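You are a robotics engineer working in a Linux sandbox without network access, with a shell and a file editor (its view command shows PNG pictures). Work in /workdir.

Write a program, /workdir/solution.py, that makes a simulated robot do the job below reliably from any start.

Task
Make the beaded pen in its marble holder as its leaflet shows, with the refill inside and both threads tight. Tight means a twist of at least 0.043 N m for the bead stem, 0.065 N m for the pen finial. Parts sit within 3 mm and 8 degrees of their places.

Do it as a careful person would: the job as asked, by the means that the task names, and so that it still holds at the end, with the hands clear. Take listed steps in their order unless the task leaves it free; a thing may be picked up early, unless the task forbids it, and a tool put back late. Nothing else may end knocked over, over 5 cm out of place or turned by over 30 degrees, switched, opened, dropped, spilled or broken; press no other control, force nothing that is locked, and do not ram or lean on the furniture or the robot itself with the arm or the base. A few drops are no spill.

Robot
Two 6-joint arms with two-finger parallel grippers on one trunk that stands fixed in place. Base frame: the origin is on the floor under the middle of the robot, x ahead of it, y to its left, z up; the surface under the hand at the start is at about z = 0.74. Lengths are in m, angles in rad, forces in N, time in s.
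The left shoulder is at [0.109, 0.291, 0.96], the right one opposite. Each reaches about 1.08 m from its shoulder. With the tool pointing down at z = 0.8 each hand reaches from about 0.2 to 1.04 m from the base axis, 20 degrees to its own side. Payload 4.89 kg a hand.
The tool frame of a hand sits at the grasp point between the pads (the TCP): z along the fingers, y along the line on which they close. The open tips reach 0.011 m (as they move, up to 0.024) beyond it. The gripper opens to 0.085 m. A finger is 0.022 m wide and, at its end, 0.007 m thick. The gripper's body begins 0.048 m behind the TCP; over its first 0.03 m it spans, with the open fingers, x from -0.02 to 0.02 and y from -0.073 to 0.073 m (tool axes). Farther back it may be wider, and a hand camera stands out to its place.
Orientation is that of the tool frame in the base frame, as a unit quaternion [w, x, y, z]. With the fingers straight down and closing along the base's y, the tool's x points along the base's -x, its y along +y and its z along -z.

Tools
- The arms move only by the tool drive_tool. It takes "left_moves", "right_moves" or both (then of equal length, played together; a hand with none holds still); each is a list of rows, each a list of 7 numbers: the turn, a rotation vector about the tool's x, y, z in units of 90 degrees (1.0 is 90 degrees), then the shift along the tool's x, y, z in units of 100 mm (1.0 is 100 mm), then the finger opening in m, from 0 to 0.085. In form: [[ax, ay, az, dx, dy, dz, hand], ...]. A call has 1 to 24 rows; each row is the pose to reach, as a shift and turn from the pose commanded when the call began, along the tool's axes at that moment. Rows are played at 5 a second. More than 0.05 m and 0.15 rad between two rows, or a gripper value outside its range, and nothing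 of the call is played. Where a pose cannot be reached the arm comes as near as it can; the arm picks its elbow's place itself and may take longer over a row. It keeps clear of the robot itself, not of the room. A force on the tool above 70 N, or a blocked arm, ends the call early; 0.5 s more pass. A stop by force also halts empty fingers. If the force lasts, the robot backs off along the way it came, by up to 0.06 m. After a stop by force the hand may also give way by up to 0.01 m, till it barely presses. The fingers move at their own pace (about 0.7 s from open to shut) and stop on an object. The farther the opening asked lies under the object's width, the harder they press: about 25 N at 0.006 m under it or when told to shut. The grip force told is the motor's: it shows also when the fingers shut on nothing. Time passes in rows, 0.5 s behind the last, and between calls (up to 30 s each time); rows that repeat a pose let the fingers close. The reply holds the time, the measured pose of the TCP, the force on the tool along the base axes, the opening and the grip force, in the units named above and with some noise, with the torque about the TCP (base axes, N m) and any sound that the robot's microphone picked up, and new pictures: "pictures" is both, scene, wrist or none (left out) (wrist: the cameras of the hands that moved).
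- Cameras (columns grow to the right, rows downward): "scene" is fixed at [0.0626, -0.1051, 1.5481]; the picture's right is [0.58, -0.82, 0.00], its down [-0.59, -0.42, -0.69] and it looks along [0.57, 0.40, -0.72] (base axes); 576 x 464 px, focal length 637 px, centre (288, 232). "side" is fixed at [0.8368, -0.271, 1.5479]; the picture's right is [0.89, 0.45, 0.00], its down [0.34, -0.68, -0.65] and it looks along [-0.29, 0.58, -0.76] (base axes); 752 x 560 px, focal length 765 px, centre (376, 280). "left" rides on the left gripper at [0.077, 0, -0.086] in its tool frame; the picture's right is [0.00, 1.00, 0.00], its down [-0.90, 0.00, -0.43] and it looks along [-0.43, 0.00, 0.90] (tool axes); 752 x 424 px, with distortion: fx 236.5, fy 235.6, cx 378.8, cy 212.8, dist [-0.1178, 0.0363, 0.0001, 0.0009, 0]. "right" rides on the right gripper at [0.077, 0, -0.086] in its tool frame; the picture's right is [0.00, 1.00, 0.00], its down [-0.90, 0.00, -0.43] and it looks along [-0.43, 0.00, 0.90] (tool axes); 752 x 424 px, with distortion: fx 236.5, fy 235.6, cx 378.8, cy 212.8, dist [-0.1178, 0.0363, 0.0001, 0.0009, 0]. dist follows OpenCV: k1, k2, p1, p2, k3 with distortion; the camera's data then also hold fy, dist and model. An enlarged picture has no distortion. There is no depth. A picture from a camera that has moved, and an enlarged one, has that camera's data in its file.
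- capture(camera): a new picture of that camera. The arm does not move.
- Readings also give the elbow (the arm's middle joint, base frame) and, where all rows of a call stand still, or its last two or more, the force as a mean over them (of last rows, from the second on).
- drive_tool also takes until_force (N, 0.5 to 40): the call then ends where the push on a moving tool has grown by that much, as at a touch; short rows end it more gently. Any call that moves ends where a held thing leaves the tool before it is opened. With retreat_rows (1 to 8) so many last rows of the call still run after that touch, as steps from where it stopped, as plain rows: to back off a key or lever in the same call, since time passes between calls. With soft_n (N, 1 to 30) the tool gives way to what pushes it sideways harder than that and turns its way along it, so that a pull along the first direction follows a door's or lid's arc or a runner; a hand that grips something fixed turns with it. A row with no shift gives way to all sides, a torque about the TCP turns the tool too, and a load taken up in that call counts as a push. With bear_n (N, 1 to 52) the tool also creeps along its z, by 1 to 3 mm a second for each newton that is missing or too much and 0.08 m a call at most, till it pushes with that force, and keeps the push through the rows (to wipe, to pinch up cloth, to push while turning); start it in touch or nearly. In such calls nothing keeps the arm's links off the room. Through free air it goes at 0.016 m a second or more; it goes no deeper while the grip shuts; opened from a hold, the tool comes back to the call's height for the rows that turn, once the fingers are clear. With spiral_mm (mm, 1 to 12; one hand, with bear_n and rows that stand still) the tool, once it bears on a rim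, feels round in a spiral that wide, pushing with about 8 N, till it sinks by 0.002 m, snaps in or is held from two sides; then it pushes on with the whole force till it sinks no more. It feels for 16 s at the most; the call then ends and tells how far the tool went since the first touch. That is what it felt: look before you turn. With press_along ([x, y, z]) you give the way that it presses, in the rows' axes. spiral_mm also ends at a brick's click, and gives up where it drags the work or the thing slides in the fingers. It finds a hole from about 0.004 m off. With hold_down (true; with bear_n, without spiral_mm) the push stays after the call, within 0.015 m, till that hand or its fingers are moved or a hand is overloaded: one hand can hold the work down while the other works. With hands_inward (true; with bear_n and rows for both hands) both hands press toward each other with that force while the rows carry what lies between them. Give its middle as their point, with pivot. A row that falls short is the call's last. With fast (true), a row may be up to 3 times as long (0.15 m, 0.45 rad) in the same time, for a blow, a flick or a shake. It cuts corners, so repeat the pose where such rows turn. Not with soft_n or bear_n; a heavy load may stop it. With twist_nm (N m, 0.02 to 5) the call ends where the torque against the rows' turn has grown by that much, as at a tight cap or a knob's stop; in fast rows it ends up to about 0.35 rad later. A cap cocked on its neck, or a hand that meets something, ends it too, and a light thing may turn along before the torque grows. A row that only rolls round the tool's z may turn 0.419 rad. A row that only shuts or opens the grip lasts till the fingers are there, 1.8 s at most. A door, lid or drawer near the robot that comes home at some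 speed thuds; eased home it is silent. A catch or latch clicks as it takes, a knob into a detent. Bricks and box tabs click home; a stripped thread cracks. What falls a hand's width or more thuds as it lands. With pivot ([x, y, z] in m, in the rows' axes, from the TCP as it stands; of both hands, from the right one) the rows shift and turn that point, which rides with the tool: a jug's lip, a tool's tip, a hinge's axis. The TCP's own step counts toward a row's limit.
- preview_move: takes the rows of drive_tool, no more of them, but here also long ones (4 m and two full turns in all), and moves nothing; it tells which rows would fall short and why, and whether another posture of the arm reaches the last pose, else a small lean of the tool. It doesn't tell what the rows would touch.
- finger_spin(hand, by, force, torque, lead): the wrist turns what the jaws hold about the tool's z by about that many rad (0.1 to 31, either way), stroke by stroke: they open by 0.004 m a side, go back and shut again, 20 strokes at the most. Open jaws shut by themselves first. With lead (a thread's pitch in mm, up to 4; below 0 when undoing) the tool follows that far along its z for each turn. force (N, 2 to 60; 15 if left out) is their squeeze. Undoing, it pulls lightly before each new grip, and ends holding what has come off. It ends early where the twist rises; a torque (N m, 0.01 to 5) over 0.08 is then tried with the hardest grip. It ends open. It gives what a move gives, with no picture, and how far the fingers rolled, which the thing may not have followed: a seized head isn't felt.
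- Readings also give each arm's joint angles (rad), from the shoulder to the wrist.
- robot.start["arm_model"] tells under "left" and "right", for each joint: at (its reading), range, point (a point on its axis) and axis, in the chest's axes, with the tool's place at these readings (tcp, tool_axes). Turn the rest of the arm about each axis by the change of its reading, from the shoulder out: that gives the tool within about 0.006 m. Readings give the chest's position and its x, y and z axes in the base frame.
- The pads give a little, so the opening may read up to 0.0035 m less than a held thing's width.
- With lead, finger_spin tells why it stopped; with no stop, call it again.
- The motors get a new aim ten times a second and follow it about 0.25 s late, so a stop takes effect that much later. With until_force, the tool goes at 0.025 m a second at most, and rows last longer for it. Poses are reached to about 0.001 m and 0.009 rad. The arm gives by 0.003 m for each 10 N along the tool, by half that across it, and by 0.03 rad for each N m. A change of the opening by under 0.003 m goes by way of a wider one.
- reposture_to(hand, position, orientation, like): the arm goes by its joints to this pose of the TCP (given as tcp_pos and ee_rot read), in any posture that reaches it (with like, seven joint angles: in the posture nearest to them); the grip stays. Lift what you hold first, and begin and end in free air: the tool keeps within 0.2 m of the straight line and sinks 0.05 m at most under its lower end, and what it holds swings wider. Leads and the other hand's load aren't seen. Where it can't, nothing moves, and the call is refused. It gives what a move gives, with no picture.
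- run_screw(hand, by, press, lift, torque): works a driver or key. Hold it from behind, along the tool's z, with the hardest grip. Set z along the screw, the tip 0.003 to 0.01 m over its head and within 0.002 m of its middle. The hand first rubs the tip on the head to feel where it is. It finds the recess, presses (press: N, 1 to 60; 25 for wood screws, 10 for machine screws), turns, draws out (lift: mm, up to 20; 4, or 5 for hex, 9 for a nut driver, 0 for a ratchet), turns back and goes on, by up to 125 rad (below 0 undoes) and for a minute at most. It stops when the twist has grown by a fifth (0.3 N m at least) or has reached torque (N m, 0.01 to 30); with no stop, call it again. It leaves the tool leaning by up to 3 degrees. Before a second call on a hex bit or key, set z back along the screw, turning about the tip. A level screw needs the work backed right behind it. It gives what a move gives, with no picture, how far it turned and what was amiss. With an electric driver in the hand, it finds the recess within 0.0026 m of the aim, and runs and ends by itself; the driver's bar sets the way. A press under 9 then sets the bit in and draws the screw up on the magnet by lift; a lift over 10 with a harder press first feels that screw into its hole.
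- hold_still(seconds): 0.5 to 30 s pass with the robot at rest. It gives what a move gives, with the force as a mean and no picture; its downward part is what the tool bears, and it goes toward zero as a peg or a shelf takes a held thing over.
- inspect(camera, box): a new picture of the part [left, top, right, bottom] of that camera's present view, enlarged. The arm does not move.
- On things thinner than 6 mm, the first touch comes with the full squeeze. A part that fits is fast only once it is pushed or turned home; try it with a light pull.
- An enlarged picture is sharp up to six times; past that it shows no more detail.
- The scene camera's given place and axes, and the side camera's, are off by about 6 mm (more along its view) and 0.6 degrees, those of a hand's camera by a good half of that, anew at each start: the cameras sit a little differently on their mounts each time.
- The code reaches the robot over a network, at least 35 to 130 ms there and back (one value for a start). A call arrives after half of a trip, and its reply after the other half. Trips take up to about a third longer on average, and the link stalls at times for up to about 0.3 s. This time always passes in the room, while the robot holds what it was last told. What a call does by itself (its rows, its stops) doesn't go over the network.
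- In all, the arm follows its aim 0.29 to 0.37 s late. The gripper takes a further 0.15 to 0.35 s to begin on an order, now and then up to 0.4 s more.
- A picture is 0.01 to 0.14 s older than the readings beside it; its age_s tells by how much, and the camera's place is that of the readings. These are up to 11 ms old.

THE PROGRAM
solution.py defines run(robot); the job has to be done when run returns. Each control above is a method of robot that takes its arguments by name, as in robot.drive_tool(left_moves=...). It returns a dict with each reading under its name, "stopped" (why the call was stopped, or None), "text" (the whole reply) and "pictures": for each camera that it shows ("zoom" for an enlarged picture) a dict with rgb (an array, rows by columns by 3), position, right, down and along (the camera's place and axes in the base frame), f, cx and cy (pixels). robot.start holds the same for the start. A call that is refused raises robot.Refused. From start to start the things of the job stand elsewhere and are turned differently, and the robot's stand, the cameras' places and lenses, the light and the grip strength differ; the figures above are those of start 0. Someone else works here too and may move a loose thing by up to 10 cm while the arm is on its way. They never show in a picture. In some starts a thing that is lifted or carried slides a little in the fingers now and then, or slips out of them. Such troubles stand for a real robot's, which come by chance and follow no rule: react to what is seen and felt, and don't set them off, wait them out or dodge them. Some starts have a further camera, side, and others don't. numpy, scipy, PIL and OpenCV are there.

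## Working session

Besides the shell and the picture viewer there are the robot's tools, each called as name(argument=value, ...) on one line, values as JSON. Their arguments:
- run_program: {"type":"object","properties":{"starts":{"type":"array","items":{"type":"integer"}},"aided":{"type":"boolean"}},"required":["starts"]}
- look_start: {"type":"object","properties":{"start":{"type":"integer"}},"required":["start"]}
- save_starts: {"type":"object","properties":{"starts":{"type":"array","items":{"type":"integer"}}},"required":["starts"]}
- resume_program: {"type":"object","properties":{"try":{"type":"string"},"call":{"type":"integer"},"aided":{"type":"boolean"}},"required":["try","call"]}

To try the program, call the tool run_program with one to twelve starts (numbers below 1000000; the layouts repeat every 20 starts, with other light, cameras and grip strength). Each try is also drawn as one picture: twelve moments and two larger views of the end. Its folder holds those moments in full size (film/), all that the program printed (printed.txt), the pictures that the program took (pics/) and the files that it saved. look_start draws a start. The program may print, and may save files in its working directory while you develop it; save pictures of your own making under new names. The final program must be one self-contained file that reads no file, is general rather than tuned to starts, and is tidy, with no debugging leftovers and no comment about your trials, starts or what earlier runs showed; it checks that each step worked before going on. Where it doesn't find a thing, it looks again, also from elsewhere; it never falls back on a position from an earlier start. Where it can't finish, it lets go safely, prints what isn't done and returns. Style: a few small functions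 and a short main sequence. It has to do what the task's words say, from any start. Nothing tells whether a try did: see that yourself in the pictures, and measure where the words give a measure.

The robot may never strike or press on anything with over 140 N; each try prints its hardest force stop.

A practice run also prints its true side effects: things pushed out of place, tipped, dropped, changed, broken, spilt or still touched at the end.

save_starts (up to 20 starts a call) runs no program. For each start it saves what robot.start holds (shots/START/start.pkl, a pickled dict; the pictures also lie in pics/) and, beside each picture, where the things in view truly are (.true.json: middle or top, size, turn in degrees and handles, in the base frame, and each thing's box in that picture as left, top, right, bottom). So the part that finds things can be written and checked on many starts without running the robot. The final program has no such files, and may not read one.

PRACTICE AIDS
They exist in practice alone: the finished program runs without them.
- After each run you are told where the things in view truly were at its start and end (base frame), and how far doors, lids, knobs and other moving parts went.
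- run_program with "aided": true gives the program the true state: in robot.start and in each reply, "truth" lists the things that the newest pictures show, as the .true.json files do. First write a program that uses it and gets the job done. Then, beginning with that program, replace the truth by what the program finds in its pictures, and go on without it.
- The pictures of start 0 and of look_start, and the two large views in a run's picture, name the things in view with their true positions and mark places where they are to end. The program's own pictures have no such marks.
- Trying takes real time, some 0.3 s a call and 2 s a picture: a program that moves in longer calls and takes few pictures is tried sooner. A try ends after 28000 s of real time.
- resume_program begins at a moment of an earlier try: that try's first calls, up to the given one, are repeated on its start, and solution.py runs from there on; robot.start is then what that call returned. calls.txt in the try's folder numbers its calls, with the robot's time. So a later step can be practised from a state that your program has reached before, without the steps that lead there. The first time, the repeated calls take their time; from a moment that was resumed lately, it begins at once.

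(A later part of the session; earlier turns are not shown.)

run_program(starts=[500,501,502,503,504,505,506,507,508,509], aided=false)

```text
start 500: the program ran to its end; ended at 647 s after 383 calls; force stops 0; side effects: none; picture: runs/036_start500/film.png
truly, at the start (base frame, m): pen barrel middle [0.691, 0.394, 0.783], turned -74.0 degrees; ink refill middle [0.648, 0.382, 0.777], turned -74.0 degrees; brass spacer bead middle [0.622, 0.105, 0.744], turned 107.0 degrees; teal clay bead middle [0.721, 0.248, 0.745], turned 135.0 degrees; pink clay bead middle [0.599, 0.034, 0.746], turned 158.0 degrees; daisy clay bead middle [0.718, 0.092, 0.748], turned 82.0 degrees; purple clay bead middle [0.668, 0.126, 0.746], turned 6.0 degrees; white clay bead middle [0.479, 0.246, 0.745], turned 58.0 degrees; brass spacer bead middle [0.456, 0.16, 0.744], turned 58.0 degrees; bead stem middle [0.605, 0.369, 0.818], turned -74.0 degrees; pen finial middle [0.541, 0.265, 0.747], turned -136.0 degrees; pendant box middle [0.635, -0.058, 0.749], turned -86.0 degrees; earring box middle [0.525, -0.058, 0.749], turned -86.0 degrees; pink mailer left inner wall middle [0.543, -0.143, 0.741], turned to -0.0 degrees (shut 90.0, open 0.0); pink mailer left wall top middle [0.543, -0.174, 0.741], turned to -0.0 degrees (shut 90.0, open 0.0); pink mailer left back ear middle [0.621, -0.214, 0.741], turned to 0.0 degrees (shut 90.0, open 0.0)
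truly, at the end (base frame, m): pen barrel middle [0.635, 0.229, 0.785], turned -80.0 degrees; ink refill middle [0.635, 0.229, 0.786], turned -78.0 degrees; brass spacer bead middle [0.634, 0.229, 0.84], turned 2.0 degrees; teal clay bead middle [0.634, 0.229, 0.849], turned -153.0 degrees; pink clay bead middle [0.634, 0.229, 0.86], turned 66.0 degrees; daisy clay bead middle [0.633, 0.229, 0.874], turned -142.0 degrees; purple clay bead middle [0.633, 0.229, 0.888], turned -86.0 degrees; white clay bead middle [0.633, 0.229, 0.899], turned -37.0 degrees; brass spacer bead middle [0.633, 0.229, 0.908], turned -41.0 degrees; bead stem middle [0.634, 0.229, 0.869], turned 62.0 degrees; pen finial middle [0.633, 0.228, 0.92], turned -3.0 degrees; pink mailer left outer wall middle [0.543, -0.205, 0.741], turned to -0.0 degrees (shut 90.0, open 0.0); pink mailer left wall top middle [0.543, -0.174, 0.741], turned to -0.0 degrees (shut 90.0, open 0.0); pink mailer left back ear middle [0.621, -0.214, 0.741], turned to 0.0 degrees (shut 90.0, open 0.0); pink mailer left inner wall middle [0.543, -0.143, 0.741], turned to -0.0 degrees (shut 90.0, open 0.0); pink mailer left front ear middle [0.465, -0.214, 0.741], turned to -0.0 degrees (shut 90.0, open 0.0)
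truly, parts that move: pink mailer left inner wall turns from 90 (shut) to 0 (open) degrees: -0 at the start, -0 to -0 on the way, -0 at the end; pink mailer left wall top turns from 90 (shut) to 0 (open) degrees: -0 at the start, -0 to -0 on the way, -0 at the end; pink mailer left back ear turns from 90 (shut) to 0 (open) degrees: 0 at the start, 0 to 0 on the way, 0 at the end; pink mailer left outer wall turns from 90 (shut) to 0 (open) degrees: -0 at the start, -0 to -0 on the way, -0 at the end; pink mailer left front ear turns from 90 (shut) to 0 (open) degrees: -0 at the start, -0 to -0 on the way, -0 at the end
The pen is made.

start 501: the program ran to its end; ended at 630 s after 380 calls; force stops 0; side effects: none; picture: runs/036_start501/film.png
truly, at the start (base frame, m): pen barrel middle [0.806, 0.345, 0.783], turned -80.0 degrees; ink refill middle [0.762, 0.337, 0.777], turned -80.0 degrees; brass spacer bead middle [0.601, 0.225, 0.744], turned 148.0 degrees; teal clay bead middle [0.806, 0.114, 0.745], turned 64.0 degrees; pink clay bead middle [0.649, 0.341, 0.746], turned -75.0 degrees; daisy clay bead middle [0.656, 0.202, 0.748], turned 88.0 degrees; purple clay bead middle [0.606, 0.395, 0.746], turned -38.0 degrees; white clay bead middle [0.85, 0.25, 0.745], turned -127.0 degrees; brass spacer bead middle [0.678, 0.072, 0.744], turned 122.0 degrees; bead stem middle [0.717, 0.33, 0.818], turned -80.0 degrees; pen finial middle [0.838, 0.205, 0.747], turned 173.0 degrees; earring box middle [0.625, -0.058, 0.749], turned -86.0 degrees; pink mailer left inner wall middle [0.643, -0.143, 0.741], turned to -0.0 degrees (shut 90.0, open 0.0); pendant box middle [0.735, -0.058, 0.749], turned -86.0 degrees; pink mailer left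 wall top middle [0.643, -0.174, 0.741], turned to -0.0 degrees (shut 90.0, open 0.0); pink mailer left front ear middle [0.565, -0.214, 0.741], turned to -0.0 degrees (shut 90.0, open 0.0)
truly, at the end (base frame, m): pen barrel middle [0.736, 0.23, 0.785], turned -82.0 degrees; ink refill middle [0.736, 0.231, 0.786], turned -85.0 degrees; brass spacer bead middle [0.736, 0.23, 0.84], turned 38.0 degrees; teal clay bead middle [0.736, 0.231, 0.849], turned -32.0 degrees; pink clay bead middle [0.736, 0.23, 0.86], turned -167.0 degrees; daisy clay bead middle [0.737, 0.23, 0.874], turned -1.0 degrees; purple clay bead middle [0.737, 0.231, 0.888], turned -136.0 degrees; white clay bead middle [0.737, 0.231, 0.899], turned 142.0 degrees; brass spacer bead middle [0.737, 0.23, 0.908], turned 36.0 degrees; bead stem middle [0.736, 0.23, 0.869], turned 64.0 degrees; pen finial middle [0.737, 0.231, 0.92], turned -12.0 degrees; pink mailer left front ear middle [0.565, -0.214, 0.741], turned to -0.0 degrees (shut 90.0, open 0.0); pink mailer left outer wall middle [0.643, -0.205, 0.741], turned to -0.0 degrees (shut 90.0, open 0.0); pink mailer left wall top middle [0.643, -0.174, 0.741], turned to -0.0 degrees (shut 90.0, open 0.0); pink mailer front wall middle [0.563, -0.315, 0.741], turned to 0.0 degrees (shut 90.0, open 0.0); pink mailer left inner wall middle [0.643, -0.143, 0.741], turned to -0.0 degrees (shut 90.0, open 0.0)
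truly, parts that move: pink mailer left inner wall turns from 90 (shut) to 0 (open) degrees: -0 at the start, -0 to -0 on the way, -0 at the end; pink mailer left wall top turns from 90 (shut) to 0 (open) degrees: -0 at the start, -0 to -0 on the way, -0 at the end; pink mailer left front ear turns from 90 (shut) to 0 (open) degrees: -0 at the start, -0 to -0 on the way, -0 at the end; pink mailer left outer wall turns from 90 (shut) to 0 (open) degrees: -0 at the start, -0 to -0 on the way, -0 at the end; pink mailer front wall turns from 90 (shut) to 0 (open) degrees: 0 at the start, 0 to 0 on the way, 0 at the end
The pen is made.

start 502: the program ran to its end; ended at 578 s after 366 calls; force stops 0; side effects: none; picture: runs/036_start502/film.png
truly, at the start (base frame, m): pen barrel middle [0.798, 0.332, 0.783], turned -93.0 degrees; ink refill middle [0.754, 0.334, 0.777], turned -93.0 degrees; brass spacer bead middle [0.764, 0.188, 0.744], turned -82.0 degrees; teal clay bead middle [0.898, 0.096, 0.745], turned -131.0 degrees; pink clay bead middle [0.728, 0.059, 0.746], turned 1.0 degrees; daisy clay bead middle [0.655, 0.188, 0.748], turned 96.0 degrees; purple clay bead middle [0.887, 0.478, 0.746], turned -36.0 degrees; white clay bead middle [0.917, 0.186, 0.745], turned -151.0 degrees; brass spacer bead middle [0.821, 0.041, 0.744], turned 47.0 degrees; bead stem middle [0.709, 0.337, 0.818], turned -93.0 degrees; pen finial middle [0.767, 0.253, 0.747], turned 148.0 degrees; earring box middle [0.725, -0.058, 0.749], turned -86.0 degrees; pink mailer left inner wall middle [0.743, -0.143, 0.741], turned to -0.0 degrees (shut 90.0, open 0.0); pink mailer left front ear middle [0.665, -0.215, 0.741], turned to -0.0 degrees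 (shut 90.0, open 0.0); pink mailer left wall top middle [0.743, -0.174, 0.741], turned to -0.0 degrees (shut 90.0, open 0.0); pink mailer left outer wall middle [0.743, -0.205, 0.741], turned to -0.0 degrees (shut 90.0, open 0.0)
truly, at the end (base frame, m): pen barrel middle [0.835, 0.23, 0.785], turned -94.0 degrees; ink refill middle [0.835, 0.23, 0.786], turned -104.0 degrees; brass spacer bead middle [0.836, 0.231, 0.908], turned -169.0 degrees; teal clay bead middle [0.836, 0.231, 0.849], turned 154.0 degrees; pink clay bead middle [0.836, 0.231, 0.86], turned -83.0 degrees; daisy clay bead middle [0.836, 0.231, 0.874], turned 7.0 degrees; purple clay bead middle [0.836, 0.23, 0.888], turned -123.0 degrees; white clay bead middle [0.836, 0.231, 0.899], turned 126.0 degrees; brass spacer bead middle [0.835, 0.231, 0.84], turned -45.0 degrees; bead stem middle [0.836, 0.23, 0.869], turned 17.0 degrees; pen finial middle [0.836, 0.231, 0.92], turned -72.0 degrees; pink mailer left front ear middle [0.665, -0.215, 0.741], turned to -0.0 degrees (shut 90.0, open 0.0); pink mailer front wall middle [0.663, -0.315, 0.741], turned to 0.0 degrees (shut 90.0, open 0.0); marble pen holder middle [0.835, 0.23, 0.761], turned -90.0 degrees; pink mailer left outer wall middle [0.743, -0.205, 0.741], turned to -0.0 degrees (shut 90.0, open 0.0); pink mailer left wall top middle [0.743, -0.174, 0.741], turned to -0.0 degrees (shut 90.0, open 0.0)
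truly, parts that move: pink mailer left inner wall turns from 90 (shut) to 0 (open) degrees: -0 at the start, -0 to -0 on the way, -0 at the end; pink mailer left front ear turns from 90 (shut) to 0 (open) degrees: -0 at the start, -0 to -0 on the way, -0 at the end; pink mailer left wall top turns from 90 (shut) to 0 (open) degrees: -0 at the start, -0 to -0 on the way, -0 at the end; pink mailer left outer wall turns from 90 (shut) to 0 (open) degrees: -0 at the start, -0 to -0 on the way, -0 at the end; pink mailer front wall turns from 90 (shut) to 0 (open) degrees: 0 at the start, 0 to 0 on the way, 0 at the end
The pen is made.

start 503: the program ran to its end; ended at 554 s after 350 calls; force stops 0; side effects: none; picture: runs/036_start503/film.png
truly, at the start (base frame, m): pen barrel middle [0.543, 0.4, 0.783], turned -98.0 degrees; ink refill middle [0.499, 0.406, 0.777], turned -98.0 degrees; brass spacer bead middle [0.416, 0.219, 0.744], turned -3.0 degrees; teal clay bead middle [0.411, 0.285, 0.745], turned -141.0 degrees; pink clay bead middle [0.344, 0.299, 0.746], turned -96.0 degrees; daisy clay bead middle [0.593, 0.333, 0.748], turned 43.0 degrees; purple clay bead middle [0.592, 0.113, 0.746], turned 86.0 degrees; white clay bead middle [0.535, 0.045, 0.745], turned 168.0 degrees; brass spacer bead middle [0.438, 0.152, 0.744], turned -55.0 degrees; bead stem middle [0.454, 0.412, 0.818], turned -98.0 degrees; pen finial middle [0.451, 0.062, 0.747], turned -102.0 degrees; pen parts block middle [0.499, 0.406, 0.757], turned -98.0 degrees; pendant box middle [0.535, -0.058, 0.749], turned -86.0 degrees; pink mailer left lid wing middle [0.603, -0.221, 0.741], turned to 0.0 degrees (shut 90.0, open 0.0); pink mailer left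 back ear middle [0.521, -0.214, 0.741], turned to 0.0 degrees (shut 90.0, open 0.0); earring box middle [0.425, -0.058, 0.749], turned -86.0 degrees
truly, at the end (base frame, m): pen barrel middle [0.535, 0.23, 0.785], turned -106.0 degrees; ink refill middle [0.536, 0.23, 0.786], turned -109.0 degrees; brass spacer bead middle [0.535, 0.23, 0.84], turned -104.0 degrees; teal clay bead middle [0.535, 0.23, 0.849], turned 121.0 degrees; pink clay bead middle [0.535, 0.231, 0.86], turned 175.0 degrees; daisy clay bead middle [0.535, 0.231, 0.874], turned 146.0 degrees; purple clay bead middle [0.535, 0.231, 0.888], turned -3.0 degrees; white clay bead middle [0.535, 0.231, 0.899], turned 80.0 degrees; brass spacer bead middle [0.535, 0.231, 0.908], turned -139.0 degrees; bead stem middle [0.535, 0.23, 0.869], turned 23.0 degrees; pen finial middle [0.535, 0.231, 0.92], turned 31.0 degrees; pink mailer left back ear middle [0.521, -0.214, 0.741], turned to 0.0 degrees (shut 90.0, open 0.0); pink mailer left lid wing middle [0.603, -0.221, 0.741], turned to 0.0 degrees (shut 90.0, open 0.0); pink mailer back wall middle [0.523, -0.315, 0.741], turned to -0.0 degrees (shut 90.0, open 0.0); pink mailer lid middle [0.602, -0.315, 0.741], turned to -0.0 degrees (shut 90.0, open 0.0); pink mailer left outer wall middle [0.443, -0.205, 0.741], turned to -0.0 degrees (shut 90.0, open 0.0)
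truly, parts that move: pink mailer left lid wing turns from 90 (shut) to 0 (open) degrees: 0 at the start, 0 to 0 on the way, 0 at the end; pink mailer left back ear turns from 90 (shut) to 0 (open) degrees: 0 at the start, 0 to 0 on the way, 0 at the end; pink mailer back wall turns from 90 (shut) to 0 (open) degrees: -0 at the start, -0 to -0 on the way, -0 at the end; pink mailer lid turns from 90 (shut) to 0 (open) degrees: -0 at the start, -0 to -0 on the way, -0 at the end; pink mailer left outer wall turns from 90 (shut) to 0 (open) degrees: -0 at the start, -0 to -0 on the way, -0 at the end; pink mailer left inner wall turns from 90 (shut) to 0 (open) degrees: -0 at the start, -0 to -0 on the way, -0 at the end; pink mailer left wall top turns from 90 (shut) to 0 (open) degrees: -0 at the start, -0 to -0 on the way, -0 at the end
The pen is made.

start 504: the program ran to its end; ended at 551 s after 348 calls; force stops 0; side effects: none; picture: runs/036_start504/film.png
truly, at the start (base frame, m): pen barrel middle [0.657, 0.398, 0.783], turned -102.0 degrees; ink refill middle [0.613, 0.408, 0.777], turned -102.0 degrees; brass spacer bead middle [0.682, 0.063, 0.744], turned 147.0 degrees; teal clay bead middle [0.548, 0.271, 0.745], turned 50.0 degrees; pink clay bead middle [0.735, 0.172, 0.746], turned 121.0 degrees; daisy clay bead middle [0.49, 0.144, 0.748], turned 94.0 degrees; purple clay bead middle [0.661, 0.029, 0.746], turned 4.0 degrees; white clay bead middle [0.48, 0.282, 0.745], turned 179.0 degrees; brass spacer bead middle [0.572, 0.18, 0.744], turned 12.0 degrees; bead stem middle [0.569, 0.417, 0.818], turned -102.0 degrees; pen finial middle [0.551, 0.122, 0.747], turned -45.0 degrees; pen parts block middle [0.613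, 0.407, 0.757], turned -102.0 degrees; earring box middle [0.525, -0.058, 0.749], turned -86.0 degrees; pink mailer left inner wall middle [0.543, -0.143, 0.741], turned to -0.0 degrees (shut 90.0, open 0.0); pendant box middle [0.635, -0.058, 0.749], turned -86.0 degrees; pink mailer left wall top middle [0.543, -0.174, 0.741], turned to -0.0 degrees (shut 90.0, open 0.0)
truly, at the end (base frame, m): pen barrel middle [0.636, 0.229, 0.785], turned -113.0 degrees; ink refill middle [0.636, 0.229, 0.786], turned -106.0 degrees; brass spacer bead middle [0.637, 0.229, 0.84], turned 67.0 degrees; teal clay bead middle [0.637, 0.229, 0.849], turned -48.0 degrees; pink clay bead middle [0.637, 0.229, 0.86], turned 28.0 degrees; daisy clay bead middle [0.637, 0.229, 0.874], turned -5.0 degrees; purple clay bead middle [0.637, 0.23, 0.888], turned -94.0 degrees; white clay bead middle [0.637, 0.229, 0.899], turned 84.0 degrees; brass spacer bead middle [0.637, 0.229, 0.908], turned -85.0 degrees; bead stem middle [0.637, 0.23, 0.869], turned 11.0 degrees; pen finial middle [0.637, 0.23, 0.92], turned 78.0 degrees; pink mailer left outer wall middle [0.543, -0.205, 0.741], turned to -0.0 degrees (shut 90.0, open 0.0); pink mailer left wall top middle [0.543, -0.174, 0.741], turned to -0.0 degrees (shut 90.0, open 0.0); pink mailer left back ear middle [0.621, -0.214, 0.741], turned to 0.0 degrees (shut 90.0, open 0.0); pink mailer left inner wall middle [0.543, -0.143, 0.741], turned to -0.0 degrees (shut 90.0, open 0.0); pink mailer left front ear middle [0.465, -0.214, 0.741], turned to -0.0 degrees (shut 90.0, open 0.0)
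truly, parts that move: pink mailer left inner wall turns from 90 (shut) to 0 (open) degrees: -0 at the start, -0 to -0 on the way, -0 at the end; pink mailer left wall top turns from 90 (shut) to 0 (open) degrees: -0 at the start, -0 to -0 on the way, -0 at the end; pink mailer left outer wall turns from 90 (shut) to 0 (open) degrees: -0 at the start, -0 to -0 on the way, -0 at the end; pink mailer left back ear turns from 90 (shut) to 0 (open) degrees: 0 at the start, 0 to 0 on the way, 0 at the end; pink mailer left front ear turns from 90 (shut) to 0 (open) degrees: -0 at the start, -0 to -0 on the way, -0 at the end
The pen is made.

start 505: the program ran to its end; ended at 594 s after 387 calls; force stops 0; side effects: none; picture: runs/036_start505/film.png
truly, at the start (base frame, m): pen barrel middle [0.775, 0.421, 0.783], turned -72.0 degrees; ink refill middle [0.732, 0.407, 0.777], turned -72.0 degrees; brass spacer bead middle [0.644, 0.19, 0.744], turned -160.0 degrees; teal clay bead middle [0.542, 0.215, 0.745], turned -164.0 degrees; pink clay bead middle [0.549, 0.051, 0.746], turned -114.0 degrees; daisy clay bead middle [0.599, 0.139, 0.748], turned 156.0 degrees; purple clay bead middle [0.56, 0.413, 0.746], turned -135.0 degrees; white clay bead middle [0.806, 0.147, 0.745], turned -177.0 degrees; brass spacer bead middle [0.53, 0.152, 0.744], turned 172.0 degrees; bead stem middle [0.689, 0.393, 0.818], turned -72.0 degrees; pen finial middle [0.812, 0.109, 0.747], turned -26.0 degrees; earring box middle [0.625, -0.008, 0.749], turned -86.0 degrees; pink mailer left inner wall middle [0.643, -0.093, 0.741], turned to -0.0 degrees (shut 90.0, open 0.0); pink mailer left wall top middle [0.643, -0.124, 0.741], turned to -0.0 degrees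 (shut 90.0, open 0.0); pink mailer left front ear middle [0.565, -0.164, 0.741], turned to -0.0 degrees (shut 90.0, open 0.0); pink mailer left outer wall middle [0.643, -0.155, 0.741], turned to -0.0 degrees (shut 90.0, open 0.0)
truly, at the end (base frame, m): pen barrel middle [0.735, 0.28, 0.785], turned -78.0 degrees; ink refill middle [0.735, 0.28, 0.786], turned -73.0 degrees; brass spacer bead middle [0.737, 0.281, 0.908], turned 104.0 degrees; teal clay bead middle [0.736, 0.28, 0.849], turned 92.0 degrees; pink clay bead middle [0.736, 0.28, 0.86], turned 150.0 degrees; daisy clay bead middle [0.736, 0.281, 0.874], turned 60.0 degrees; purple clay bead middle [0.737, 0.281, 0.888], turned 131.0 degrees; white clay bead middle [0.737, 0.281, 0.899], turned -117.0 degrees; brass spacer bead middle [0.736, 0.28, 0.84], turned 92.0 degrees; bead stem middle [0.736, 0.28, 0.869], turned 60.0 degrees; pen finial middle [0.737, 0.281, 0.92], turned 106.0 degrees; pink mailer front wall middle [0.563, -0.265, 0.741], turned to 0.0 degrees (shut 90.0, open 0.0); pink mailer left front ear middle [0.565, -0.164, 0.741], turned to -0.0 degrees (shut 90.0, open 0.0); pink mailer middle [0.643, -0.265, 0.741], turned -90.0 degrees; pink mailer left outer wall middle [0.643, -0.155, 0.741], turned to -0.0 degrees (shut 90.0, open 0.0); pink mailer left wall top middle [0.643, -0.124, 0.741], turned to -0.0 degrees (shut 90.0, open 0.0)
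truly, parts that move: pink mailer left inner wall turns from 90 (shut) to 0 (open) degrees: -0 at the start, -0 to -0 on the way, -0 at the end; pink mailer left wall top turns from 90 (shut) to 0 (open) degrees: -0 at the start, -0 to -0 on the way, -0 at the end; pink mailer left front ear turns from 90 (shut) to 0 (open) degrees: -0 at the start, -0 to -0 on the way, -0 at the end; pink mailer left outer wall turns from 90 (shut) to 0 (open) degrees: -0 at the start, -0 to -0 on the way, -0 at the end; pink mailer front wall turns from 90 (shut) to 0 (open) degrees: 0 at the start, 0 to 0 on the way, 0 at the end
The pen is made.

start 506: the program ran to its end; ended at 628 s after 384 calls; force stops 0; side effects: none; picture: runs/036_start506/film.png
truly, at the start (base frame, m): pen barrel middle [0.733, 0.334, 0.783], turned -113.0 degrees; ink refill middle [0.691, 0.351, 0.777], turned -113.0 degrees; brass spacer bead middle [0.558, 0.073, 0.744], turned -45.0 degrees; teal clay bead middle [0.563, 0.199, 0.745], turned -80.0 degrees; pink clay bead middle [0.685, 0.488, 0.746], turned -54.0 degrees; daisy clay bead middle [0.577, 0.364, 0.748], turned -166.0 degrees; purple clay bead middle [0.659, 0.15, 0.746], turned -36.0 degrees; white clay bead middle [0.692, -0.007, 0.745], turned 69.0 degrees; brass spacer bead middle [0.5, 0.267, 0.744], turned -72.0 degrees; bead stem middle [0.65, 0.368, 0.818], turned -113.0 degrees; pen finial middle [0.565, 0.015, 0.747], turned -70.0 degrees; earring box middle [0.575, -0.058, 0.749], turned -86.0 degrees; pendant box middle [0.685, -0.058, 0.749], turned -86.0 degrees; pink mailer left inner wall middle [0.593, -0.143, 0.741], turned to -0.0 degrees (shut 90.0, open 0.0); pink mailer left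 wall top middle [0.593, -0.174, 0.741], turned to -0.0 degrees (shut 90.0, open 0.0); pink mailer left outer wall middle [0.593, -0.205, 0.741], turned to -0.0 degrees (shut 90.0, open 0.0)
truly, at the end (base frame, m): pen barrel middle [0.685, 0.23, 0.785], turned -116.0 degrees; ink refill middle [0.686, 0.231, 0.786], turned -121.0 degrees; brass spacer bead middle [0.687, 0.231, 0.908], turned -136.0 degrees; teal clay bead middle [0.686, 0.23, 0.849], turned 178.0 degrees; pink clay bead middle [0.686, 0.23, 0.86], turned -141.0 degrees; daisy clay bead middle [0.686, 0.231, 0.874], turned 101.0 degrees; purple clay bead middle [0.686, 0.231, 0.888], turned -109.0 degrees; white clay bead middle [0.686, 0.231, 0.899], turned 150.0 degrees; brass spacer bead middle [0.686, 0.23, 0.84], turned -174.0 degrees; bead stem middle [0.686, 0.231, 0.869], turned 18.0 degrees; pen finial middle [0.686, 0.231, 0.92], turned 66.0 degrees; pink mailer left outer wall middle [0.593, -0.205, 0.741], turned to -0.0 degrees (shut 90.0, open 0.0); pink mailer left front ear middle [0.515, -0.214, 0.741], turned to -0.0 degrees (shut 90.0, open 0.0); pink mailer left wall top middle [0.593, -0.174, 0.741], turned to -0.0 degrees (shut 90.0, open 0.0); pink mailer left inner wall middle [0.593, -0.143, 0.741], turned to -0.0 degrees (shut 90.0, open 0.0); pink mailer middle [0.593, -0.315, 0.741], turned -90.0 degrees
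truly, parts that move: pink mailer left inner wall turns from 90 (shut) to 0 (open) degrees: -0 at the start, -0 to -0 on the way, -0 at the end; pink mailer left wall top turns from 90 (shut) to 0 (open) degrees: -0 at the start, -0 to -0 on the way, -0 at the end; pink mailer left outer wall turns from 90 (shut) to 0 (open) degrees: -0 at the start, -0 to -0 on the way, -0 at the end; pink mailer left front ear turns from 90 (shut) to 0 (open) degrees: -0 at the start, -0 to -0 on the way, -0 at the end; pink mailer left back ear turns from 90 (shut) to 0 (open) degrees: 0 at the start, 0 to 0 on the way, 0 at the end
The pen is made.

start 507: the program ran to its end; ended at 611 s after 377 calls; force stops 0; side effects: none; picture: runs/036_start507/film.png
truly, at the start (base frame, m): pen barrel middle [0.609, 0.442, 0.783], turned -113.0 degrees; ink refill middle [0.567, 0.459, 0.777], turned -113.0 degrees; brass spacer bead middle [0.736, 0.157, 0.744], turned -157.0 degrees; teal clay bead middle [0.481, 0.306, 0.745], turned 154.0 degrees; pink clay bead middle [0.631, 0.129, 0.746], turned 121.0 degrees; daisy clay bead middle [0.484, 0.21, 0.748], turned 169.0 degrees; purple clay bead middle [0.489, 0.14, 0.746], turned 153.0 degrees; white clay bead middle [0.477, 0.095, 0.745], turned -151.0 degrees; brass spacer bead middle [0.587, 0.151, 0.744], turned 10.0 degrees; bead stem middle [0.526, 0.477, 0.818], turned -113.0 degrees; pen finial middle [0.587, 0.569, 0.747], turned 1.0 degrees; pen parts block middle [0.567, 0.459, 0.757], turned -113.0 degrees; pink mailer left inner wall middle [0.543, -0.043, 0.741], turned to -0.0 degrees (shut 90.0, open 0.0); earring box middle [0.525, 0.042, 0.749], turned -86.0 degrees; pink mailer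 left wall top middle [0.543, -0.074, 0.741], turned to -0.0 degrees (shut 90.0, open 0.0); pink mailer left outer wall middle [0.543, -0.105, 0.741], turned to -0.0 degrees (shut 90.0, open 0.0)
truly, at the end (base frame, m): pen barrel middle [0.635, 0.33, 0.785], turned -111.0 degrees; ink refill middle [0.635, 0.33, 0.786], turned -113.0 degrees; brass spacer bead middle [0.636, 0.33, 0.84], turned 126.0 degrees; teal clay bead middle [0.636, 0.33, 0.849], turned -136.0 degrees; pink clay bead middle [0.636, 0.33, 0.86], turned 52.0 degrees; daisy clay bead middle [0.636, 0.331, 0.874], turned 89.0 degrees; purple clay bead middle [0.637, 0.33, 0.888], turned -130.0 degrees; white clay bead middle [0.636, 0.33, 0.899], turned -71.0 degrees; brass spacer bead middle [0.637, 0.33, 0.908], turned -85.0 degrees; bead stem middle [0.636, 0.33, 0.869], turned 27.0 degrees; pen finial middle [0.637, 0.331, 0.92], turned 144.0 degrees; pink mailer middle [0.543, -0.215, 0.741], turned -90.0 degrees; pink mailer back wall middle [0.623, -0.215, 0.741], turned to -0.0 degrees (shut 90.0, open 0.0); pink mailer front wall middle [0.463, -0.215, 0.741], turned to 0.0 degrees (shut 90.0, open 0.0); pink mailer right outer wall middle [0.543, -0.325, 0.741], turned to -0.0 degrees (shut 90.0, open 0.0); pink mailer right back ear middle [0.621, -0.316, 0.741], turned to 0.0 degrees (shut 90.0, open 0.0)
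truly, parts that move: pink mailer left inner wall turns from 90 (shut) to 0 (open) degrees: -0 at the start, -0 to -0 on the way, -0 at the end; pink mailer left wall top turns from 90 (shut) to 0 (open) degrees: -0 at the start, -0 to -0 on the way, -0 at the end; pink mailer left outer wall turns from 90 (shut) to 0 (open) degrees: -0 at the start, -0 to -0 on the way, -0 at the end; pink mailer back wall turns from 90 (shut) to 0 (open) degrees: -0 at the start, -0 to -0 on the way, -0 at the end; pink mailer front wall turns from 90 (shut) to 0 (open) degrees: 0 at the start, 0 to 0 on the way, 0 at the end; pink mailer right outer wall turns from 90 (shut) to 0 (open) degrees: -0 at the start, -0 to -0 on the way, -0 at the end; pink mailer right back ear turns from 90 (shut) to 0 (open) degrees: 0 at the start, 0 to 0 on the way, 0 at the end; pink mailer left front ear turns from 90 (shut) to 0 (open) degrees: -0 at the start, -0 to -0 on the way, -0 at the end
The pen is made.

start 508: the program ran to its end; ended at 633 s after 383 calls; force stops 0; side effects: none; picture: runs/036_start508/film.png
truly, at the start (base frame, m): pen barrel middle [0.545, 0.374, 0.783], turned -82.0 degrees; ink refill middle [0.501, 0.368, 0.777], turned -82.0 degrees; brass spacer bead middle [0.439, 0.102, 0.744], turned -54.0 degrees; teal clay bead middle [0.655, 0.027, 0.745], turned -51.0 degrees; pink clay bead middle [0.713, -0.035, 0.746], turned -110.0 degrees; daisy clay bead middle [0.595, 0.16, 0.748], turned 93.0 degrees; purple clay bead middle [0.528, 0.113, 0.746], turned 74.0 degrees; white clay bead middle [0.489, 0.038, 0.745], turned 157.0 degrees; brass spacer bead middle [0.424, 0.16, 0.744], turned 41.0 degrees; bead stem middle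 [0.456, 0.362, 0.818], turned -82.0 degrees; pen finial middle [0.45, 0.028, 0.747], turned 78.0 degrees; pen parts block middle [0.501, 0.368, 0.757], turned -82.0 degrees; pendant box middle [0.585, -0.058, 0.749], turned -86.0 degrees; earring box middle [0.475, -0.058, 0.749], turned -86.0 degrees; pink mailer left inner wall middle [0.493, -0.143, 0.741], turned to -0.0 degrees (shut 90.0, open 0.0); marble pen holder middle [0.585, 0.23, 0.761], turned -90.0 degrees
truly, at the end (base frame, m): pen barrel middle [0.586, 0.23, 0.785], turned -79.0 degrees; ink refill middle [0.586, 0.229, 0.786], turned -77.0 degrees; brass spacer bead middle [0.586, 0.231, 0.908], turned -134.0 degrees; teal clay bead middle [0.586, 0.231, 0.849], turned -124.0 degrees; pink clay bead middle [0.586, 0.231, 0.86], turned 176.0 degrees; daisy clay bead middle [0.586, 0.231, 0.874], turned 3.0 degrees; purple clay bead middle [0.586, 0.231, 0.888], turned -10.0 degrees; white clay bead middle [0.586, 0.231, 0.899], turned 71.0 degrees; brass spacer bead middle [0.587, 0.23, 0.84], turned 131.0 degrees; bead stem middle [0.586, 0.23, 0.869], turned 73.0 degrees; pen finial middle [0.586, 0.231, 0.92], turned -141.0 degrees; pink mailer left back ear middle [0.571, -0.214, 0.741], turned to 0.0 degrees (shut 90.0, open 0.0); pink mailer left outer wall middle [0.493, -0.205, 0.741], turned to -0.0 degrees (shut 90.0, open 0.0); pink mailer left wall top middle [0.493, -0.174, 0.741], turned to -0.0 degrees (shut 90.0, open 0.0); pink mailer left lid wing middle [0.653, -0.221, 0.741], turned to 0.0 degrees (shut 90.0, open 0.0); pink mailer back wall middle [0.573, -0.315, 0.741], turned to -0.0 degrees (shut 90.0, open 0.0)
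truly, parts that move: pink mailer left inner wall turns from 90 (shut) to 0 (open) degrees: -0 at the start, -0 to -0 on the way, -0 at the end; pink mailer left back ear turns from 90 (shut) to 0 (open) degrees: 0 at the start, 0 to 0 on the way, 0 at the end; pink mailer left outer wall turns from 90 (shut) to 0 (open) degrees: -0 at the start, -0 to -0 on the way, -0 at the end; pink mailer left wall top turns from 90 (shut) to 0 (open) degrees: -0 at the start, -0 to -0 on the way, -0 at the end; pink mailer left lid wing turns from 90 (shut) to 0 (open) degrees: 0 at the start, 0 to 0 on the way, 0 at the end; pink mailer back wall turns from 90 (shut) to 0 (open) degrees: -0 at the start, -0 to -0 on the way, -0 at the end
The pen is made.

start 509: the program ran to its end; ended at 572 s after 363 calls; force stops 0; side effects: none; picture: runs/036_start509/film.png
truly, at the start (base frame, m): pen barrel middle [0.752, 0.398, 0.783], turned -111.0 degrees; ink refill middle [0.71, 0.414, 0.777], turned -111.0 degrees; brass spacer bead middle [0.693, 0.141, 0.744], turned -55.0 degrees; teal clay bead middle [0.807, 0.174, 0.745], turned -156.0 degrees; pink clay bead middle [0.545, 0.215, 0.746], turned -72.0 degrees; daisy clay bead middle [0.537, 0.082, 0.748], turned -153.0 degrees; purple clay bead middle [0.704, 0.31, 0.746], turned -162.0 degrees; white clay bead middle [0.568, 0.297, 0.745], turned 34.0 degrees; brass spacer bead middle [0.774, 0.326, 0.744], turned -145.0 degrees; bead stem middle [0.668, 0.43, 0.818], turned -111.0 degrees; pen finial middle [0.643, 0.206, 0.747], turned 111.0 degrees; earring box middle [0.625, -0.058, 0.749], turned -86.0 degrees; pen parts block middle [0.71, 0.414, 0.757], turned -111.0 degrees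; pink mailer left inner wall middle [0.643, -0.143, 0.741], turned to -0.0 degrees (shut 90.0, open 0.0); pendant box middle [0.735, -0.058, 0.749], turned -86.0 degrees; pink mailer left wall top middle [0.643, -0.174, 0.741], turned to -0.0 degrees (shut 90.0, open 0.0)
truly, at the end (base frame, m): pen barrel middle [0.736, 0.23, 0.785], turned -116.0 degrees; ink refill middle [0.736, 0.23, 0.786], turned -115.0 degrees; brass spacer bead middle [0.738, 0.23, 0.908], turned -133.0 degrees; teal clay bead middle [0.736, 0.23, 0.849], turned 159.0 degrees; pink clay bead middle [0.737, 0.229, 0.86], turned -156.0 degrees; daisy clay bead middle [0.737, 0.23, 0.874], turned 125.0 degrees; purple clay bead middle [0.737, 0.23, 0.888], turned -83.0 degrees; white clay bead middle [0.737, 0.23, 0.899], turned -45.0 degrees; brass spacer bead middle [0.737, 0.229, 0.84], turned 144.0 degrees; bead stem middle [0.737, 0.23, 0.869], turned 6.0 degrees; pen finial middle [0.737, 0.23, 0.92], turned -105.0 degrees; pink mailer left front ear middle [0.565, -0.214, 0.741], turned to -0.0 degrees (shut 90.0, open 0.0); pink mailer left outer wall middle [0.643, -0.205, 0.741], turned to -0.0 degrees (shut 90.0, open 0.0); pink mailer left wall top middle [0.643, -0.174, 0.741], turned to -0.0 degrees (shut 90.0, open 0.0); pink mailer front wall middle [0.563, -0.315, 0.741], turned to 0.0 degrees (shut 90.0, open 0.0); pink mailer left inner wall middle [0.643, -0.143, 0.741], turned to -0.0 degrees (shut 90.0, open 0.0)
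truly, parts that move: pink mailer left inner wall turns from 90 (shut) to 0 (open) degrees: -0 at the start, -0 to -0 on the way, -0 at the end; pink mailer left wall top turns from 90 (shut) to 0 (open) degrees: -0 at the start, -0 to -0 on the way, -0 at the end; pink mailer left front ear turns from 90 (shut) to 0 (open) degrees: -0 at the start, -0 to -0 on the way, -0 at the end; pink mailer left outer wall turns from 90 (shut) to 0 (open) degrees: -0 at the start, -0 to -0 on the way, -0 at the end; pink mailer front wall turns from 90 (shut) to 0 (open) degrees: 0 at the start, 0 to 0 on the way, 0 at the end
The pen is made.
```

View /workdir/runs/036_start509/film.png

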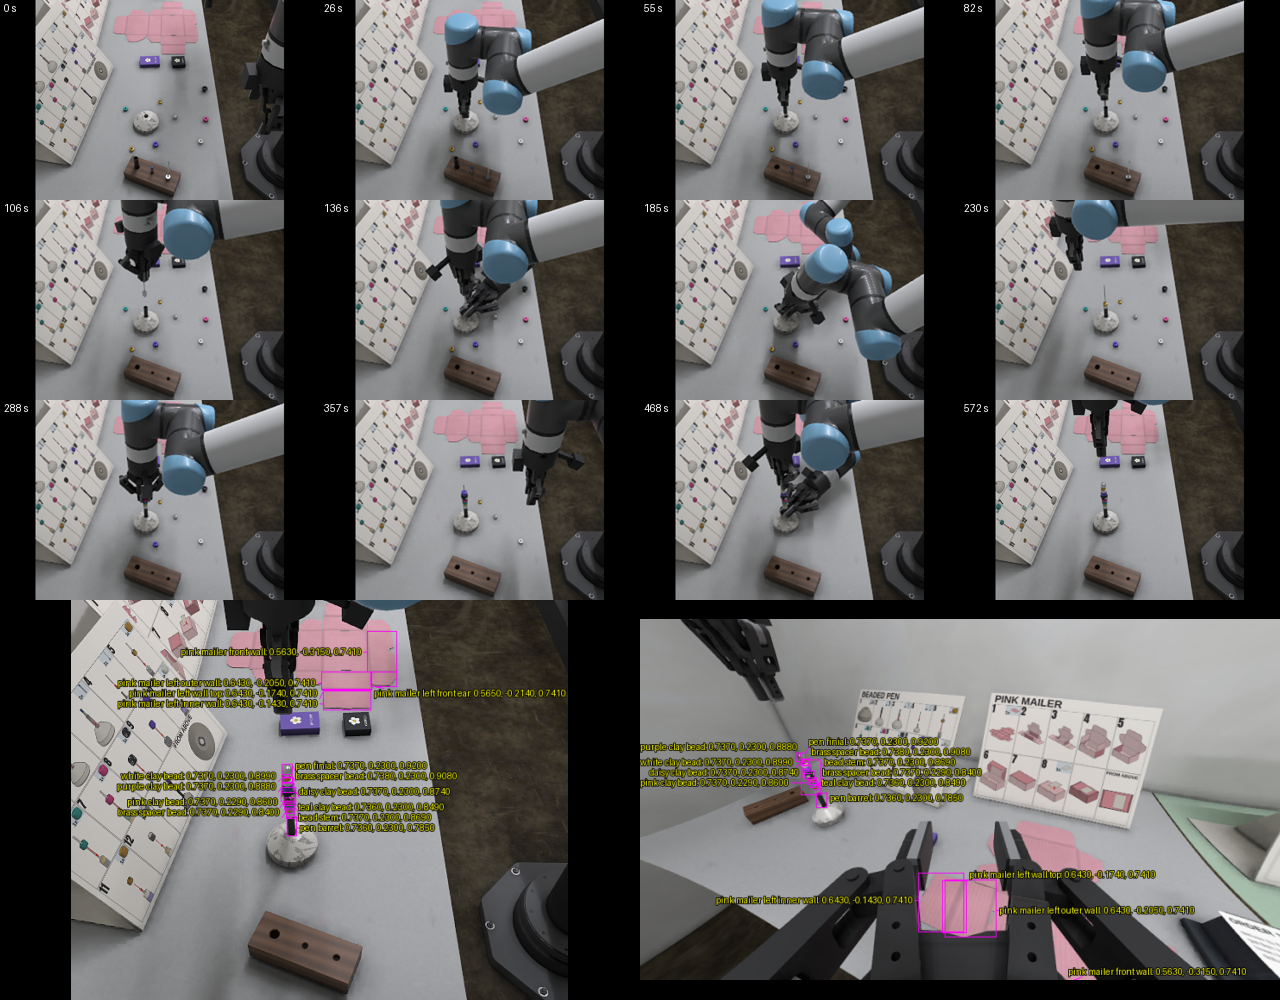

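```bash
cd /workdir; ls runs/036_start509 runs/036_start509/film; ls runs/036_start509/pics | tail -6; tail -12 runs/036_start509/calls.txt; tail -12 runs/036_start500/calls.txt; cat dev/lean.py | head -40
```

```text
runs/036_start509:
calls.txt
film
film.png
pics
printed.txt
solution.py

runs/036_start509/film:
00_0s.png
01_26s.png
02_55s.png
03_82s.png
04_106s.png
05_136s.png
06_185s.png
07_230s.png
08_288s.png
09_357s.png
10_468s.png
11_572s.png
399_zoom.json
399_zoom.png
406_zoom.json
406_zoom.png
408_zoom.json
408_zoom.png
352 557.5 s drive_tool
353 557.6 s inspect
354 561.3 s drive_tool
355 562.2 s drive_tool
356 564.5 s drive_tool
357 565.9 s drive_tool
358 566.8 s drive_tool
359 567.7 s drive_tool
360 567.8 s inspect
361 570.6 s drive_tool
362 570.6 s inspect
363 572.1 s drive_tool
372 630.9 s drive_tool
373 631.0 s inspect
374 635.5 s drive_tool
375 636.5 s drive_tool
376 638.7 s drive_tool
377 640.1 s drive_tool
378 641.1 s drive_tool
379 642.1 s drive_tool
380 642.2 s inspect
381 645.1 s drive_tool
382 645.2 s inspect
383 646.9 s drive_tool
import sys,re,json,glob
sys.path.insert(0,'/workdir/dev')
from logs import *
for L in logs(*sys.argv[1:]):
    n=int(L.name.split('start')[1])%20
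    th=None
    for f in glob.glob(f'/workdir/shots/{n}/pics/*true.json'):
        d=json.load(open(f)); d=d if isinstance(d,list) else d.get('things',d)
        for t in d:
            if 'holder' in t['name']: th=np.array(t['centre'][:2])
    pen=[f for f in L.fits if f['part'][0]=='pen']
    h=np.array(pen[-1]['guess'][0]); out=Pose(*pen[-1]['out']); top=top_of(Part(*pen[-1]['part']),out)
    tr=open(L.dir+'/trace.txt').read().split('\n')
    i=max(k for k,l in enumerate(tr) if '<tighten' in l)
    P=[np.array(re.search(r'\[([^\]]*)\]',l).group(1).split(),float) for l in tr[i:] if 'drive l' in l]
    print(L.name,'h',h[:2]*1e3,'mouth-h',(top-h)[:2]*1e3,'mouth-tcp',top[:2]*1e3-P[1][:2],'tcp end-h',P[4][:2]-h[:2]*1e3, 'next', P[5][:2]-h[:2]*1e3)
```

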